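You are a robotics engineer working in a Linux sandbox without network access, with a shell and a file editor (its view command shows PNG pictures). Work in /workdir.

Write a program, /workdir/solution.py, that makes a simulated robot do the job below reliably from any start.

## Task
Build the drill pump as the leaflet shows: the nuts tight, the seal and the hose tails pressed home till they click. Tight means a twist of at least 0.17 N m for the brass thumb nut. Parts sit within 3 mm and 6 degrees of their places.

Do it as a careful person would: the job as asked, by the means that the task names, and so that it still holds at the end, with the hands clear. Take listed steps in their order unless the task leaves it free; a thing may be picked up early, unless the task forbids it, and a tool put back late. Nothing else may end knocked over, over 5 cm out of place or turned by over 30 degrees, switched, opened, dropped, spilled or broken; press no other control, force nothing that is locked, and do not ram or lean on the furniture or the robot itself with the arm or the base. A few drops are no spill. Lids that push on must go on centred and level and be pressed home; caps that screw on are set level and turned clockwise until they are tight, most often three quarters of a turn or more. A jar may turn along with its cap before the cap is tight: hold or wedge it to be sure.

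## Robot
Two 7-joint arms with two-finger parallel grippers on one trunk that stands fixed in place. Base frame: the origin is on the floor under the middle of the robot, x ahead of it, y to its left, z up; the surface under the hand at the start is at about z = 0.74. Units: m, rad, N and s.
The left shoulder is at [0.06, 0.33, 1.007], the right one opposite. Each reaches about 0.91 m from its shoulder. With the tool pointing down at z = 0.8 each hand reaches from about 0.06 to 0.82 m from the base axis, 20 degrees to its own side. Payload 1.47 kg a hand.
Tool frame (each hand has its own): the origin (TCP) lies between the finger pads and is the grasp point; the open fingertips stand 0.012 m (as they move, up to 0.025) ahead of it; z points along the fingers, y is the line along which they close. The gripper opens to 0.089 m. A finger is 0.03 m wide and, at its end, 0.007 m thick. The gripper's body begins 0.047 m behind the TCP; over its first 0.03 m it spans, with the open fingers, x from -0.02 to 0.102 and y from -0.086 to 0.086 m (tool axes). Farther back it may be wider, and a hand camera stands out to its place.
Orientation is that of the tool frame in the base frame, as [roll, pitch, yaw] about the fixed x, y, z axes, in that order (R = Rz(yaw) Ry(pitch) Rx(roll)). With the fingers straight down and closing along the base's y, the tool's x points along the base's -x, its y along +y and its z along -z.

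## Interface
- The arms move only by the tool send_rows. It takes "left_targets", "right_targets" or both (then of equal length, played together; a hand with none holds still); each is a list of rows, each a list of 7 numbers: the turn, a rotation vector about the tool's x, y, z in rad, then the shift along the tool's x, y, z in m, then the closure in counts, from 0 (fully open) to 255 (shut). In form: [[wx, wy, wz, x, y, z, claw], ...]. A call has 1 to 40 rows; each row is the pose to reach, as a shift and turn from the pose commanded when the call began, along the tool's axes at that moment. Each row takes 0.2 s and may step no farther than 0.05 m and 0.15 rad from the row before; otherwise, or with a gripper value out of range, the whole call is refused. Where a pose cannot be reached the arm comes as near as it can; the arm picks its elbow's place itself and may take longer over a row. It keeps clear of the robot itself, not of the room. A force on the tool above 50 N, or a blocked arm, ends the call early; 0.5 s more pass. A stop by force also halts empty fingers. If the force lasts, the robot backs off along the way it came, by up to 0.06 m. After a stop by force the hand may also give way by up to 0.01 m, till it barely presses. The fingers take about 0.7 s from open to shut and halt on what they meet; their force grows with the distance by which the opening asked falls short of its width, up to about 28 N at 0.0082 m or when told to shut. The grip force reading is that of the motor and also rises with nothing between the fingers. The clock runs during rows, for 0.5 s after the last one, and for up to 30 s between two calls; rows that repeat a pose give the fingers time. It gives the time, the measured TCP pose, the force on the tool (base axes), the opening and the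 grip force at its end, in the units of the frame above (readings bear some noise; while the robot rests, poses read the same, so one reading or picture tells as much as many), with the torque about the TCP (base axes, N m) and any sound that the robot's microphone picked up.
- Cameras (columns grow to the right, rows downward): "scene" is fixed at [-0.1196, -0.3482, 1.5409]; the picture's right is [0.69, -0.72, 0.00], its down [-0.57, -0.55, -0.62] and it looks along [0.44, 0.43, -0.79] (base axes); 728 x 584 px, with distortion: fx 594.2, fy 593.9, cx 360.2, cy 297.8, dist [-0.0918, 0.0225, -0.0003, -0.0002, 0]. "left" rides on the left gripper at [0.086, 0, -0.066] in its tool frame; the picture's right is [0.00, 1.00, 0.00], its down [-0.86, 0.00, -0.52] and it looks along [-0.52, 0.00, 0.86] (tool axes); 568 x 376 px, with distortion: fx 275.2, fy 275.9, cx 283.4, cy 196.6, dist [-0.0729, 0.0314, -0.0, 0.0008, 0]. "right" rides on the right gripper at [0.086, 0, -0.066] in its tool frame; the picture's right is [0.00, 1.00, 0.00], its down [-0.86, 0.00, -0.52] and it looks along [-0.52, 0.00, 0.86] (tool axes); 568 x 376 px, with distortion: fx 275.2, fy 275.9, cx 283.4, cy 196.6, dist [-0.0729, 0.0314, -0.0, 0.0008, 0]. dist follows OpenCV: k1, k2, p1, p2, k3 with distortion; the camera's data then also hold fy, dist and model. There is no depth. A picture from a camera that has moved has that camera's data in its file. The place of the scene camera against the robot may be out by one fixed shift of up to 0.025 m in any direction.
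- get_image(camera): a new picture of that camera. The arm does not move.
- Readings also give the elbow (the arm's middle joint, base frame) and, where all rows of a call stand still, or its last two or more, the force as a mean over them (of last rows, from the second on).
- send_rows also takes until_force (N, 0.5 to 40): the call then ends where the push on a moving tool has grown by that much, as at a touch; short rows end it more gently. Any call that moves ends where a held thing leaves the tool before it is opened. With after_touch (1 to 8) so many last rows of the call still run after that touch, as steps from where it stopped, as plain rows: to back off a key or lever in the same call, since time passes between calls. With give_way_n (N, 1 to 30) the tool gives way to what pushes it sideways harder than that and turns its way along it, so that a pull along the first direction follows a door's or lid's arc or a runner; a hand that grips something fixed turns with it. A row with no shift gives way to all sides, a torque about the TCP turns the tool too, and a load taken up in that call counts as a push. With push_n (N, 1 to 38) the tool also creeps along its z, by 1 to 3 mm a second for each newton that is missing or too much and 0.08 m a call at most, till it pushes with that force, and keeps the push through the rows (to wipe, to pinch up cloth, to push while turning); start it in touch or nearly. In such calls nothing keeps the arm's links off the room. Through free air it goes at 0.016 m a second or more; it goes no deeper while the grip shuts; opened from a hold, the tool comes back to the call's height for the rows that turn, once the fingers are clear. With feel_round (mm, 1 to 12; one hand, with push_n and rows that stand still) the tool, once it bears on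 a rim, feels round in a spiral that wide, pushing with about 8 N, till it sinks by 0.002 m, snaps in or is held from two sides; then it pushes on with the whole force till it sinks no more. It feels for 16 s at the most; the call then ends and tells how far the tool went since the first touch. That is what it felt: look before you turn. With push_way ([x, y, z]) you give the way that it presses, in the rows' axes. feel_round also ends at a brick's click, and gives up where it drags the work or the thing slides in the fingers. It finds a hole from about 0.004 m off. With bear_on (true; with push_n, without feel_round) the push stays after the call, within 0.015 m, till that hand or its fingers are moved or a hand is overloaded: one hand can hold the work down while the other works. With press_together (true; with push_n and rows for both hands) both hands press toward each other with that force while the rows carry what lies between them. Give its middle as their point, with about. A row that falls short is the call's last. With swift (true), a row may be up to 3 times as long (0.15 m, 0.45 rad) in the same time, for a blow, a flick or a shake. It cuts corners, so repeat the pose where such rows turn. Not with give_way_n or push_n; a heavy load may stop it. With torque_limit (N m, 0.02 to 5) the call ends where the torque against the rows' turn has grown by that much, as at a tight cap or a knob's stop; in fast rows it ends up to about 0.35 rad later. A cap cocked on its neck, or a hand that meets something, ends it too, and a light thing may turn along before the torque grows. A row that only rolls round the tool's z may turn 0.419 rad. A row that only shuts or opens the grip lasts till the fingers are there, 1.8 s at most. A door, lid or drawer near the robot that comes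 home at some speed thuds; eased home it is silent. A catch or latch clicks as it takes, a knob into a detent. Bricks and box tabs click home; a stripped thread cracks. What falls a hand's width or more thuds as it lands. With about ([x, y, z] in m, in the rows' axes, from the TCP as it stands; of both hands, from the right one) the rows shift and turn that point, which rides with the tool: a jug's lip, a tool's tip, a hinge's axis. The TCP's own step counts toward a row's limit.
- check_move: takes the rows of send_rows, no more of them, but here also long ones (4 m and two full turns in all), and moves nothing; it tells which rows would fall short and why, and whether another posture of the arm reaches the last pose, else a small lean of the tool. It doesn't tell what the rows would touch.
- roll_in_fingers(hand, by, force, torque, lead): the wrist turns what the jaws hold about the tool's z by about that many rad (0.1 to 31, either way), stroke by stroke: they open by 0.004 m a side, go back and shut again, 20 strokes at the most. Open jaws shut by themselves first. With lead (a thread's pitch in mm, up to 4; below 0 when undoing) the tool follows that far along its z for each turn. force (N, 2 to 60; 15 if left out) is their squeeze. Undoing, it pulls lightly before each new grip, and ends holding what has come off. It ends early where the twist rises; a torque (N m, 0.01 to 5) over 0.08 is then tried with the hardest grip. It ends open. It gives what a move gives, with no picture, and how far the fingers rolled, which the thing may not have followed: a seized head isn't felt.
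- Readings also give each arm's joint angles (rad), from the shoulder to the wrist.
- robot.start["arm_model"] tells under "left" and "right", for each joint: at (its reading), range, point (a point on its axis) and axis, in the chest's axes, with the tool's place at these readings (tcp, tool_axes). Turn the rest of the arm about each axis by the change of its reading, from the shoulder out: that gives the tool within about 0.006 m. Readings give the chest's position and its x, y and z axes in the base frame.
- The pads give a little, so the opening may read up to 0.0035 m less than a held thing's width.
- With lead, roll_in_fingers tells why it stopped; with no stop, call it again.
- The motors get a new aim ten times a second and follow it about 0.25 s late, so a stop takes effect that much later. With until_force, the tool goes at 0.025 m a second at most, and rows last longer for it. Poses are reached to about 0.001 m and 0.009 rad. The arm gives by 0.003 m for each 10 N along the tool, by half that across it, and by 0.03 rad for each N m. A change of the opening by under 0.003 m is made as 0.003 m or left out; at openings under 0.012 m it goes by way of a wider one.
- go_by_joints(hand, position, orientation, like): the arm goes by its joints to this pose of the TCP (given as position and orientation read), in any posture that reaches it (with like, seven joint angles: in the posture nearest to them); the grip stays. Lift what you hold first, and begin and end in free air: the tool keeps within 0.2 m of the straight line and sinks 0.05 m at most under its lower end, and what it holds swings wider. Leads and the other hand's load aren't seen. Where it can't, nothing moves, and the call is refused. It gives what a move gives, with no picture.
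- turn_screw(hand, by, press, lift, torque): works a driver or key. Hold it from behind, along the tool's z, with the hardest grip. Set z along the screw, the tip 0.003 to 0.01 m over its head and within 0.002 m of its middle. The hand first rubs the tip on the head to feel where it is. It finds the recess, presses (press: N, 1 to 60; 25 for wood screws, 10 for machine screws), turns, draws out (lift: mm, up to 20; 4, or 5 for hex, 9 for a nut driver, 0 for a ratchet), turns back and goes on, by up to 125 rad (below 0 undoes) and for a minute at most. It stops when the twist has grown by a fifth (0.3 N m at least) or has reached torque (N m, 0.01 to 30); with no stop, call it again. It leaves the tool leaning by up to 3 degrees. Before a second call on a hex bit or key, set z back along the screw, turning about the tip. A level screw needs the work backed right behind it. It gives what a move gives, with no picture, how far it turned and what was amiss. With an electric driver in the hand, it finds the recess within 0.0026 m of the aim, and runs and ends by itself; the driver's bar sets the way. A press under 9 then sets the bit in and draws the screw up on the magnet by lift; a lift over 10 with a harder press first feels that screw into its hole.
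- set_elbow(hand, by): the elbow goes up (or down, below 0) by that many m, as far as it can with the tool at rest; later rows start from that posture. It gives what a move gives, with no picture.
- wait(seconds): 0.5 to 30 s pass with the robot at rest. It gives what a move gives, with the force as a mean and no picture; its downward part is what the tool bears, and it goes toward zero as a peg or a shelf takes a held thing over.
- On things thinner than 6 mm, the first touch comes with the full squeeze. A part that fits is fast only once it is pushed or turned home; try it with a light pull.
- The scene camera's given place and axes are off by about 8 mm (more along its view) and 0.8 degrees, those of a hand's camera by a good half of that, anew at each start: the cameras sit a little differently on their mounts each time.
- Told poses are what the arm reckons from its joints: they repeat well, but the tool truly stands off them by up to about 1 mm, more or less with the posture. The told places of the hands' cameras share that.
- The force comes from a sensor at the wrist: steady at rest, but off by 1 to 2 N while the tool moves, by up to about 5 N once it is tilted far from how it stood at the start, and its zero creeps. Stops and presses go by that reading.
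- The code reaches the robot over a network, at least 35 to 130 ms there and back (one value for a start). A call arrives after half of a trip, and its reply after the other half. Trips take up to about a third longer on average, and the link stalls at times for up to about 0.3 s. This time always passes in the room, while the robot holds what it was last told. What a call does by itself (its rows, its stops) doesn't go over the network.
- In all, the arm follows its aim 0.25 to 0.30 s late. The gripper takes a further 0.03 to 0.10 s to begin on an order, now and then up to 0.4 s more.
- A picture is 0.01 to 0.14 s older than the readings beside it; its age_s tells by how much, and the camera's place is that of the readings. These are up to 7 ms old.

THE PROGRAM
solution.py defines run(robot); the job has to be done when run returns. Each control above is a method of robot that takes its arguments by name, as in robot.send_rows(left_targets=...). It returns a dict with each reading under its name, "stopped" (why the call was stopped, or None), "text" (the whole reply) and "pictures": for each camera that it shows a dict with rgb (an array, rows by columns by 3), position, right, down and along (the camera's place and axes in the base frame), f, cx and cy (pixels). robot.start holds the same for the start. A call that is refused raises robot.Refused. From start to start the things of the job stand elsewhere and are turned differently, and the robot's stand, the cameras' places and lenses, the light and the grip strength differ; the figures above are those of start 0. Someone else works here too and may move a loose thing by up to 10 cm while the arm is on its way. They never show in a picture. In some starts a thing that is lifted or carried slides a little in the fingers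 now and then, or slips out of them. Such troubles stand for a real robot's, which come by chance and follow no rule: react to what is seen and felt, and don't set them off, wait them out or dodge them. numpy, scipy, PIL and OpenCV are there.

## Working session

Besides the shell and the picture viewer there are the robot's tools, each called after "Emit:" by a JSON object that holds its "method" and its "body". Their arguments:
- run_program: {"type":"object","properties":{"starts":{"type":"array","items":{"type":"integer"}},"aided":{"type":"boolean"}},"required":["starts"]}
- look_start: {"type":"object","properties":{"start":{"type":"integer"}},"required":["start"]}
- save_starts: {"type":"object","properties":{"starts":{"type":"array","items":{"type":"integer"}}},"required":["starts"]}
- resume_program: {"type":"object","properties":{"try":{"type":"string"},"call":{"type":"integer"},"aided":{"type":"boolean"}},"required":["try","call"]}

Start 0 reads:
time_s: 0.0
left_position: [0.439, 0.1461, 1.044]
left_orientation: [3.141, 0.0, 3.142]
left_force: [0.0, 0.0, 0.0]
left_torque: [0.0, 0.0, 0.0]
left_gripper_width: 0.0888
left_gripper_force: 0.1
left_joint angles: [0.703, -0.201, -0.229, 2.026, -0.047, 1.311, -2.649]
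left_elbow: [0.0608, 0.3441, 1.304]
right_position: [0.4286, -0.1754, 1.0776]
right_orientation: [-3.142, 0.002, 3.14]
right_force: [0.0, 0.0, 0.0]
right_torque: [0.0, 0.0, 0.0]
right_gripper_width: 0.0888
right_gripper_force: 0.0
right_joint angles: [1.457, -0.452, -0.841, 1.99, -0.335, 1.47, -2.438]
right_elbow: [0.0881, -0.4301, 1.286]
chest position: [-0.0001, 0.0001, 1.0069]
chest axes: [[1.0, 0.0004, 0.0], [-0.0004, 1.0, 0.0], [0.0, 0.0, 1.0]]
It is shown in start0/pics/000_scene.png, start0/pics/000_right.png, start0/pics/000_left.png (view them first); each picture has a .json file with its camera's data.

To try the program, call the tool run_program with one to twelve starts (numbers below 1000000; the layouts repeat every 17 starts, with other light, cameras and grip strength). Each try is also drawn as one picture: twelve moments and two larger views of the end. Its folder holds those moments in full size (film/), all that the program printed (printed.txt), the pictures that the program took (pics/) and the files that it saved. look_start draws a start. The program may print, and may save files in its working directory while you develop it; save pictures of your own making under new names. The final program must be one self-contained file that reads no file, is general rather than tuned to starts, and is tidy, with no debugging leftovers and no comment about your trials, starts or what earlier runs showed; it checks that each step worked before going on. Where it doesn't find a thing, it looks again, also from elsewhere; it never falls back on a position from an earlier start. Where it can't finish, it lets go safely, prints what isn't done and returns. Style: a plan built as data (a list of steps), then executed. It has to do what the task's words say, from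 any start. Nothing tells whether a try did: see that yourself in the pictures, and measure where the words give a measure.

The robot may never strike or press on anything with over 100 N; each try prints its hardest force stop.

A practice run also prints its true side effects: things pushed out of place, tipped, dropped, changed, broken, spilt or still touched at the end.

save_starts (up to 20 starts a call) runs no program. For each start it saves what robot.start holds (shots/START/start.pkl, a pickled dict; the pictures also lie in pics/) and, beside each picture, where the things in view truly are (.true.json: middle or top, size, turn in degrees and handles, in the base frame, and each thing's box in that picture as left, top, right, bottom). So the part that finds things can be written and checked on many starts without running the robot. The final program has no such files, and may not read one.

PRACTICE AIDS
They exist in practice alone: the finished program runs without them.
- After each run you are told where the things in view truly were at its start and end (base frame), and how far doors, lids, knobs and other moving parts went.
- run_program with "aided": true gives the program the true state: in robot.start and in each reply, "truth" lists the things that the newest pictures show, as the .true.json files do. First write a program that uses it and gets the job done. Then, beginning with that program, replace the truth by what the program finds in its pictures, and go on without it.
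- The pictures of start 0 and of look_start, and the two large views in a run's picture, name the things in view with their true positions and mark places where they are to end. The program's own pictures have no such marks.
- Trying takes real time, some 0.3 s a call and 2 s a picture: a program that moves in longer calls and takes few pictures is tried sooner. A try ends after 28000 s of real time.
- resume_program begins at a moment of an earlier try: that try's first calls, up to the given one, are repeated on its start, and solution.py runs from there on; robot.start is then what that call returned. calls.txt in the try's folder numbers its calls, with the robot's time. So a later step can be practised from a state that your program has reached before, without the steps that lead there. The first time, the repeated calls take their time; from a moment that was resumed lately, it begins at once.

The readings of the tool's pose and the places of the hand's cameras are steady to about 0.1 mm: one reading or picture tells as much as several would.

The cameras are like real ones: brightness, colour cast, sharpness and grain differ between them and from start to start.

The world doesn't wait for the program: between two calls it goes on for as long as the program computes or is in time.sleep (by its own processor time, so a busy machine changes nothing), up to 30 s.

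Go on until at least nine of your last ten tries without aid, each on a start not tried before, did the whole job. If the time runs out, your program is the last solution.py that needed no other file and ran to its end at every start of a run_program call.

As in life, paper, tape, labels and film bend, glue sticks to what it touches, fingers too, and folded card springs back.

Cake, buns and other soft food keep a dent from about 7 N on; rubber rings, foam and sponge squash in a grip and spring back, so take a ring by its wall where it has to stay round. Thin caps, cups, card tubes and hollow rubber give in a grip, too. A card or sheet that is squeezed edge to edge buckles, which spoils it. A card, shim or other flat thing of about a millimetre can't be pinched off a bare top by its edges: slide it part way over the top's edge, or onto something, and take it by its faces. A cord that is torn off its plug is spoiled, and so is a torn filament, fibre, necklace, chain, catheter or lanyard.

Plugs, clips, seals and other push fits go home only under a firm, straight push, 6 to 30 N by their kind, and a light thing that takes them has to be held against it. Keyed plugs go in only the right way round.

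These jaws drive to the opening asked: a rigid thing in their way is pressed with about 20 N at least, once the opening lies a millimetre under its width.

```bash
cd /workdir; ls -laR . | head -50; cat start0/pics/*.json; nproc; free -g; python3 -V
```

```text
.:
total 16
drwxr-xr-x  4 agent agent 4096 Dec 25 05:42 .
drwxr-xr-x 22 root  root  4096 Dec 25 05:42 ..
drwxr-xr-x  2 agent agent 4096 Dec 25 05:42 pics
drwxr-xr-x  3 agent agent 4096 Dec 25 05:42 start0

./pics:
total 8
drwxr-xr-x 2 agent agent 4096 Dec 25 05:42 .
drwxr-xr-x 4 agent agent 4096 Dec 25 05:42 ..

./start0:
total 12
drwxr-xr-x 3 agent agent 4096 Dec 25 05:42 .
drwxr-xr-x 4 agent agent 4096 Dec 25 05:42 ..
drwxr-xr-x 2 agent agent 4096 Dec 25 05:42 pics

./start0/pics:
total 1268
drwxr-xr-x 2 agent agent   4096 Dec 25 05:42 .
drwxr-xr-x 3 agent agent   4096 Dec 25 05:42 ..
-rw-r--r-- 1 agent agent    271 Jan  1  1970 000_left.json
-rw-r--r-- 1 agent agent 321686 Jan  1  1970 000_left.png
-rw-r--r-- 1 agent agent    273 Jan  1  1970 000_right.json
-rw-r--r-- 1 agent agent 266100 Jan  1  1970 000_right.png
-rw-r--r-- 1 agent agent    280 Jan  1  1970 000_scene.json
-rw-r--r-- 1 agent agent 684369 Jan  1  1970 000_scene.png
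{"position": [0.3529, 0.1456, 1.1105], "right": [0.0012, 1.0, 0.0009], "down": [0.8563, -0.0015, 0.5165], "along": [0.5165, 0.0001, -0.8563], "f": 275.2, "cx": 283.4, "cy": 196.6, "fy": 275.9, "dist": [-0.0729, 0.0314, -0.0, 0.0008, 0], "model": "radial", "age_s": 0.047}{"position": [0.342, -0.1755, 1.1434], "right": [0.0032, 1.0, -0.0002], "down": [0.8551, -0.0026, 0.5184], "along": [0.5184, -0.0018, -0.8551], "f": 275.2, "cx": 283.4, "cy": 196.6, "fy": 275.9, "dist": [-0.0729, 0.0314, -0.0, 0.0008, 0], "model": "radial", "age_s": 0.018}{"position": [-0.1196, -0.3482, 1.5409], "right": [0.6937, -0.7202, 0.0], "down": [-0.5678, -0.5469, -0.6152], "along": [0.4431, 0.4268, -0.7884], "f": 594.2, "cx": 360.2, "cy": 297.8, "fy": 593.9, "dist": [-0.0918, 0.0225, -0.0003, -0.0002, 0], "model": "radial", "age_s": 0.021}2
               total        used        free      shared  buff/cache   available
Mem:               3           0           3           0           0           3
Swap:              0           0           0
Python 3.13.15
```

View /workdir/start0/pics/000_scene.png

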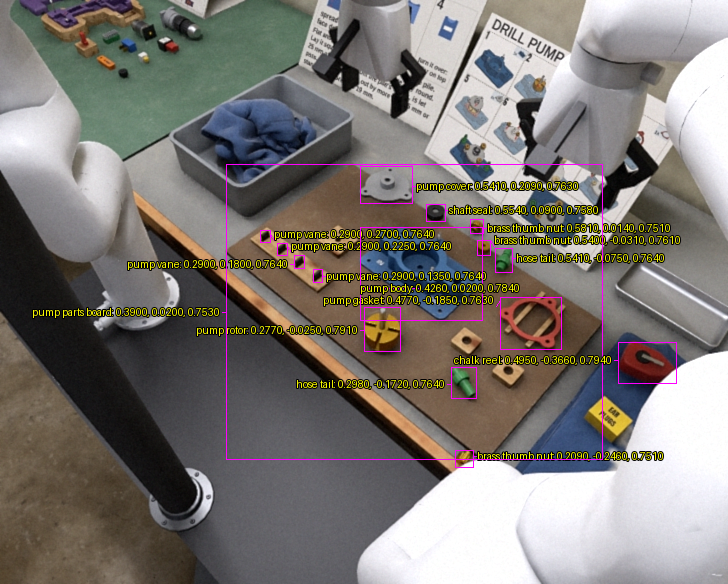

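View /workdir/start0/pics/000_left.png

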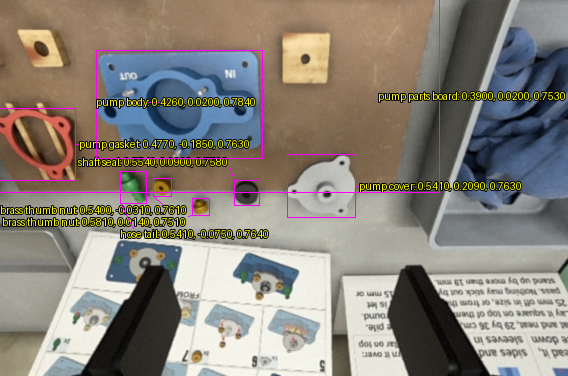

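View /workdir/start0/pics/000_right.png

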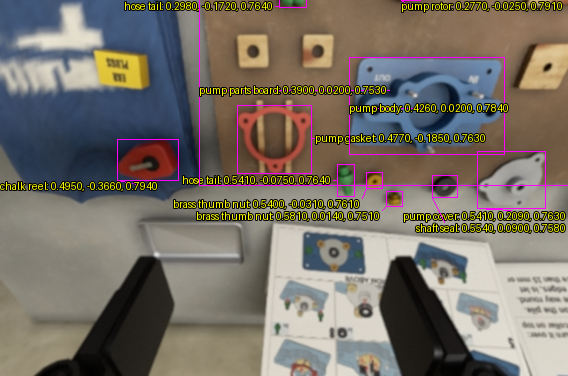

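Emit:
{"method": "save_starts", "body": {"starts": [0,1,2,3,4,5,6,7,8,9,10,11,12,13,14,15,16]}}

```text
shots/0: start.pkl, pics/000_scene.true.json, pics/000_right.true.json, pics/000_left.true.json
shots/1: start.pkl, pics/000_scene.true.json, pics/000_right.true.json, pics/000_left.true.json
shots/2: start.pkl, pics/000_scene.true.json, pics/000_right.true.json, pics/000_left.true.json
shots/3: start.pkl, pics/000_scene.true.json, pics/000_right.true.json, pics/000_left.true.json
shots/4: start.pkl, pics/000_scene.true.json, pics/000_right.true.json, pics/000_left.true.json
shots/5: start.pkl, pics/000_scene.true.json, pics/000_right.true.json, pics/000_left.true.json
shots/6: start.pkl, pics/000_scene.true.json, pics/000_right.true.json, pics/000_left.true.json
shots/7: start.pkl, pics/000_scene.true.json, pics/000_right.true.json, pics/000_left.true.json
shots/8: start.pkl, pics/000_scene.true.json, pics/000_right.true.json, pics/000_left.true.json
shots/9: start.pkl, pics/000_scene.true.json, pics/000_right.true.json, pics/000_left.true.json
shots/10: start.pkl, pics/000_scene.true.json, pics/000_right.true.json, pics/000_left.true.json
shots/11: start.pkl, pics/000_scene.true.json, pics/000_right.true.json, pics/000_left.true.json
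shots/12: start.pkl, pics/000_scene.true.json, pics/000_right.true.json, pics/000_left.true.json
shots/13: start.pkl, pics/000_scene.true.json, pics/000_right.true.json, pics/000_left.true.json
shots/14: start.pkl, pics/000_scene.true.json, pics/000_right.true.json, pics/000_left.true.json
shots/15: start.pkl, pics/000_scene.true.json, pics/000_right.true.json, pics/000_left.true.json
shots/16: start.pkl, pics/000_scene.true.json, pics/000_right.true.json, pics/000_left.true.json
```

```bash
cd /workdir; ls -la shots/0 shots/0/pics; cat shots/0/pics/000_scene.true.json; python3 -c "
import pickle
s=pickle.load(open('shots/0/start.pkl','rb'))
for k,v in s.items():
    if k=='pictures':
        for c,p in v.items(): print(c,{a:(b if a!='rgb' else b.shape) for a,b in p.items()})
    else: print(k,repr(v))
"; pip list 2>/dev/null
```

```text
shots/0:
total 2516
drwxr-xr-x  3 agent agent    4096 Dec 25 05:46 .
drwxr-xr-x 19 agent agent    4096 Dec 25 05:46 ..
drwxr-xr-x  2 agent agent    4096 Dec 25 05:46 pics
-rw-r--r--  1 agent agent 2561863 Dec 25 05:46 start.pkl

shots/0/pics:
total 1268
drwxr-xr-x 2 agent agent   4096 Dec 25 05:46 .
drwxr-xr-x 3 agent agent   4096 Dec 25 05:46 ..
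-rw-r--r-- 1 agent agent    271 Jan  1  1970 000_left.json
-rw-r--r-- 1 agent agent 315857 Jan  1  1970 000_left.png
-rw-r--r-- 1 agent agent   2535 Jan  1  1970 000_left.true.json
-rw-r--r-- 1 agent agent    273 Jan  1  1970 000_right.json
-rw-r--r-- 1 agent agent 253655 Jan  1  1970 000_right.png
-rw-r--r-- 1 agent agent   2619 Jan  1  1970 000_right.true.json
-rw-r--r-- 1 agent agent    280 Jan  1  1970 000_scene.json
-rw-r--r-- 1 agent agent 690481 Jan  1  1970 000_scene.png
-rw-r--r-- 1 agent agent   2772 Jan  1  1970 000_scene.true.json
{"time_s": 0.0, "things": [{"name": "pump rotor", "centre": [0.277, -0.025, 0.791], "size": [0.056, 0.056, 0.079], "yaw": 117.0, "tilt": 0, "foot_top_z": [0.752, 0.831], "box": [364, 307, 400, 351]}, {"name": "pump vane", "centre": [0.29, 0.27, 0.764], "size": [0.018, 0.005, 0.024], "yaw": 0.0, "tilt": 0, "foot_top_z": [0.752, 0.776], "box": [260, 230, 270, 242]}, {"name": "pump vane", "centre": [0.29, 0.225, 0.764], "size": [0.018, 0.005, 0.024], "yaw": 0.0, "tilt": 0, "foot_top_z": [0.752, 0.776], "box": [277, 243, 287, 255]}, {"name": "pump vane", "centre": [0.29, 0.18, 0.764], "size": [0.018, 0.005, 0.024], "yaw": 0.0, "tilt": 0, "foot_top_z": [0.752, 0.776], "box": [294, 255, 304, 268]}, {"name": "pump vane", "centre": [0.29, 0.135, 0.764], "size": [0.018, 0.005, 0.024], "yaw": 0.0, "tilt": 0, "foot_top_z": [0.752, 0.776], "box": [313, 269, 322, 282]}, {"name": "pump gasket", "centre": [0.477, -0.185, 0.763], "size": [0.101, 0.099, 0.003], "yaw": -90.0, "tilt": 0, "foot_top_z": [0.762, 0.765], "box": [500, 297, 561, 349]}, {"name": "pump cover", "centre": [0.541, 0.209, 0.763], "size": [0.101, 0.099, 0.022], "yaw": 65.0, "tilt": 0, "foot_top_z": [0.752, 0.774], "box": [360, 166, 412, 203]}, {"name": "brass thumb nut", "centre":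 [0.54, -0.031, 0.761], "size": [0.024, 0.023, 0.018], "yaw": 85.0, "tilt": 0, "foot_top_z": [0.752, 0.77], "box": [477, 240, 490, 255]}, {"name": "brass thumb nut", "centre": [0.581, 0.014, 0.751], "size": [0.024, 0.023, 0.018], "yaw": 97.0, "tilt": 90, "foot_top_z": [0.74, 0.763], "box": [470, 219, 483, 233]}, {"name": "brass thumb nut", "centre": [0.209, -0.246, 0.751], "size": [0.024, 0.023, 0.018], "yaw": 98.0, "tilt": 90, "foot_top_z": [0.735, 0.768], "box": [455, 450, 473, 467]}, {"name": "shaft seal", "centre": [0.554, 0.09, 0.758], "size": [0.035, 0.033, 0.013], "yaw": 69.0, "tilt": 0, "foot_top_z": [0.752, 0.765], "box": [426, 204, 445, 221]}, {"name": "hose tail", "centre": [0.541, -0.075, 0.764], "size": [0.025, 0.025, 0.05], "yaw": 17.0, "tilt": 90, "foot_top_z": [0.752, 0.777], "box": [495, 248, 512, 272]}, {"name": "hose tail", "centre": [0.298, -0.172, 0.764], "size": [0.025, 0.025, 0.05], "yaw": -110.0, "tilt": 90, "foot_top_z": [0.752, 0.777], "box": [451, 367, 476, 398]}, {"name": "pump body", "centre": [0.426, 0.02, 0.784], "size": [0.19, 0.118, 0.064], "yaw": -90.0, "tilt": 0, "foot_top_z": [0.752, 0.816], "box": [360, 227, 482, 320]}, {"name": "pump parts board", "centre": [0.39, 0.02, 0.753], "size": [0.58, 0.33, 0.026], "yaw": -90.0, "tilt": 0, "foot_top_z": [0.74, 0.766], "box": [226, 164, 602, 459]}, {"name": "chalk reel", "centre": [0.495, -0.366, 0.794], "size": [0.078, 0.048, 0.03], "yaw": -78.0, "tilt": 0, "foot_top_z": [0.779, 0.809], "box": [618, 342, 676, 383]}]}stopped None
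text 'time_s: 0.0\nleft_position: [0.439, 0.1461, 1.044]\nleft_orientation: [3.141, 0.0, 3.142]\nleft_force: [0.0, 0.0, 0.0]\nleft_torque: [0.0, 0.0, 0.0]\nleft_gripper_width: 0.0888\nleft_gripper_force: 0.1\nleft_joint angles: [0.703, -0.201, -0.229, 2.026, -0.047, 1.311, -2.649]\nleft_elbow: [0.0608, 0.3441, 1.304]\nright_position: [0.4286, -0.1754, 1.0776]\nright_orientation: [-3.142, 0.002, 3.14]\nright_force: [0.0, 0.0, 0.0]\nright_torque: [0.0, 0.0, 0.0]\nright_gripper_width: 0.0888\nright_gripper_force: 0.0\nright_joint angles: [1.457, -0.452, -0.841, 1.99, -0.335, 1.47, -2.438]\nright_elbow: [0.0881, -0.4301, 1.286]\nchest position: [-0.0001, 0.0001, 1.0069]\nchest axes: [[1.0, 0.0004, 0.0], [-0.0004, 1.0, 0.0], [0.0, 0.0, 1.0]]'
time_s 0.0
left_position [0.439, 0.1461, 1.044]
left_orientation [3.141, 0.0, 3.142]
left_force [0.0, 0.0, 0.0]
left_torque [0.0, 0.0, 0.0]
left_gripper_width 0.0888
left_gripper_force 0.1
left_joint angles [0.703, -0.201, -0.229, 2.026, -0.047, 1.311, -2.649]
left_elbow [0.0608, 0.3441, 1.304]
right_position [0.4286, -0.1754, 1.0776]
right_orientation [-3.142, 0.002, 3.14]
right_force [0.0, 0.0, 0.0]
right_torque [0.0, 0.0, 0.0]
right_gripper_width 0.0888
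right_gripper_force 0.0
right_joint angles [1.457, -0.452, -0.841, 1.99, -0.335, 1.47, -2.438]
right_elbow [0.0881, -0.4301, 1.286]
chest position [-0.0001, 0.0001, 1.0069]
chest axes [[1.0, 0.0004, 0.0], [-0.0004, 1.0, 0.0], [0.0, 0.0, 1.0]]
scene {'position': array([-0.1196, -0.3482,  1.5409]), 'right': array([ 0.6937, -0.7202,  0.    ]), 'down': array([-0.5678, -0.5469, -0.6152]), 'along': array([ 0.4431,  0.4268, -0.7884]), 'f': 594.2, 'cx': 360.2, 'cy': 297.8, 'fy': 593.9, 'dist': array([-0.0918,  0.0225, -0.0003, -0.0002,  0.    ]), 'model': 'radial', 'age_s': 0.021, 'rgb': (584, 728, 3)}
right {'position': array([ 0.342 , -0.1755,  1.1434]), 'right': array([ 3.2e-03,  1.0e+00, -2.0e-04]), 'down': array([ 0.8551, -0.0026,  0.5184]), 'along': array([ 0.5184, -0.0018, -0.8551]), 'f': 275.2, 'cx': 283.4, 'cy': 196.6, 'fy': 275.9, 'dist': array([-0.0729,  0.0314, -0.    ,  0.0008,  0.    ]), 'model': 'radial', 'age_s': 0.018, 'rgb': (376, 568, 3)}
left {'position': array([0.3529, 0.1456, 1.1105]), 'right': array([1.2e-03, 1.0e+00, 9.0e-04]), 'down': array([ 0.8563, -0.0015,  0.5165]), 'along': array([ 5.165e-01,  1.000e-04, -8.563e-01]), 'f': 275.2, 'cx': 283.4, 'cy': 196.6, 'fy': 275.9, 'dist': array([-0.0729,  0.0314, -0.    ,  0.0008,  0.    ]), 'model': 'radial', 'age_s': 0.047, 'rgb': (376, 568, 3)}
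arm_model {'left': {'at': [0.70424, -0.20089, -0.22811, 2.0272, -0.04677, 1.31057, -2.64889], 'range': [[-3.05433, 3.05433], [-2.02458, 2.05949], [-3.05433, 3.05433], [-0.05236, 3.15905], [-3.05433, 3.05433], [-1.65806, 3.10669], [-3.05433, 3.05433]], 'point': [[0.06, 0.33, 0.0], [0.06, 0.33, 0.0], [0.0155, 0.3678, 0.2871], [0.0613, 0.3444, 0.2973], [0.3722, 0.1817, 0.284], [0.3722, 0.1817, 0.284], [0.4392, 0.1458, 0.1869]], 'axis': [[0.0, 0.0, -1.0], [0.6474, 0.7622, 0.0], [0.152, -0.1291, -0.9799], [0.4617, 0.8859, -0.0451], [-0.8515, 0.4569, 0.2574], [0.4729, 0.8811, 0.0001], [0.0001, -0.0002, 1.0]], 'slides': [False, False, False, False, False, False, False], 'tcp': [0.4392, 0.1458, 0.0371], 'tool_axes': [[-1.0, -0.0002, 0.0001], [-0.0002, 1.0, 0.0002], [-0.0001, 0.0002, -1.0]]}, 'right': {'at': [1.45665, -0.45117, -0.84195, 1.98968, -0.33475, 1.46887, -2.43753], 'range': [[-3.05433, 3.05433], [-2.02458, 2.05949], [-3.05433, 3.05433], [-0.05236, 3.15905], [-3.05433, 3.05433], [-1.65806, 3.10669], [-3.05433, 3.05433]], 'point': [[0.06, -0.33, 0.0], [0.06, -0.33, 0.0], [0.0454, -0.4569, 0.2637], [0.0879, -0.4301, 0.2789], [0.3701, -0.2246, 0.3173], [0.3701, -0.2246, 0.3173], [0.4283, -0.1756, 0.2204]], 'axis': [[0.0, 0.0, 1.0], [-0.9935, 0.1139, 0.0], [-0.0497, -0.4332, 0.8999], [-0.5852, 0.7428, 0.3253], [0.7596, 0.6426, -0.1007], [-0.646, 0.7633, -0.0017], [0.0019, -0.0006, -1.0]], 'slides': [False, False, False, False, False, False, False], 'tcp': [0.4286, -0.1757, 0.0706], 'tool_axes': [[-1.0, 0.0018, -0.0019], [0.0018, 1.0, -0.0006], [0.0019, -0.0006, -1.0]]}}
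```

```bash
cd /workdir; mkdir -p v; cat > dump.py <<'E'
import pickle,json,numpy as np
from PIL import Image
for s in range(17):
    th={}
    for c in ('scene','left','right'):
        for t in json.load(open(f'shots/{s}/pics/000_{c}.true.json'))['things']:
            th[(t['name'],tuple(t['centre']))]=t
    st=pickle.load(open(f'shots/{s}/start.pkl','rb'))
    print('==',s,st['left_position'],st['right_position'],st['pictures']['scene']['position'], st['chest position'])
    for k,t in sorted(th.items()):
        print('  ',t['name'].ljust(18),t['centre'],t['size'],t['yaw'],t['tilt'],t['foot_top_z'])
ims=[pickle.load(open(f'shots/{s}/start.pkl','rb'))['pictures']['scene']['rgb'] for s in range(17)]
print([i.shape for i in ims])
for k in range(3):
    g=ims[6*k:6*k+6]
    W=np.zeros((584*2,728*3,3),np.uint8)
    for i,m in enumerate(g):
        W[(i//3)*584:(i//3)*584+m.shape[0],(i%3)*728:(i%3)*728+m.shape[1]]=m
    Image.fromarray(W).save(f'v/sc{k}.png')
E
python3 dump.py
```

```text
== 0 [0.439, 0.1461, 1.044] [0.4286, -0.1754, 1.0776] [-0.1196 -0.3482  1.5409] [-0.0001, 0.0001, 1.0069]
   brass thumb nut    [0.209, -0.246, 0.751] [0.024, 0.023, 0.018] 98.0 90 [0.735, 0.768]
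   brass thumb nut    [0.54, -0.031, 0.761] [0.024, 0.023, 0.018] 85.0 0 [0.752, 0.77]
   brass thumb nut    [0.581, 0.014, 0.751] [0.024, 0.023, 0.018] 97.0 90 [0.74, 0.763]
   chalk reel         [0.495, -0.366, 0.794] [0.078, 0.048, 0.03] -78.0 0 [0.779, 0.809]
   hose tail          [0.298, -0.172, 0.764] [0.025, 0.025, 0.05] -110.0 90 [0.752, 0.777]
   hose tail          [0.541, -0.075, 0.764] [0.025, 0.025, 0.05] 17.0 90 [0.752, 0.777]
   pump body          [0.426, 0.02, 0.784] [0.19, 0.118, 0.064] -90.0 0 [0.752, 0.816]
   pump cover         [0.541, 0.209, 0.763] [0.101, 0.099, 0.022] 65.0 0 [0.752, 0.774]
   pump gasket        [0.477, -0.185, 0.763] [0.101, 0.099, 0.003] -90.0 0 [0.762, 0.765]
   pump parts board   [0.39, 0.02, 0.753] [0.58, 0.33, 0.026] -90.0 0 [0.74, 0.766]
   pump rotor         [0.277, -0.025, 0.791] [0.056, 0.056, 0.079] 117.0 0 [0.752, 0.831]
   pump vane          [0.29, 0.135, 0.764] [0.018, 0.005, 0.024] 0.0 0 [0.752, 0.776]
   pump vane          [0.29, 0.18, 0.764] [0.018, 0.005, 0.024] 0.0 0 [0.752, 0.776]
   pump vane          [0.29, 0.225, 0.764] [0.018, 0.005, 0.024] 0.0 0 [0.752, 0.776]
   pump vane          [0.29, 0.27, 0.764] [0.018, 0.005, 0.024] 0.0 0 [0.752, 0.776]
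   shaft seal         [0.554, 0.09, 0.758] [0.035, 0.033, 0.013] 69.0 0 [0.752, 0.765]
== 1 [0.4391, 0.3104, 1.0029] [0.4583, -0.0649, 1.0245] [0.14   0.1894 1.7097] [-0.0001, 0.0001, 1.0068]Traceback (most recent call last):
  File "/workdir/dump.py", line 11, in <module>
    print('  ',t['name'].ljust(18),t['centre'],t['size'],t['yaw'],t['tilt'],t['foot_top_z'])
                                               ~^^^^^^^^
KeyError: 'size'
```

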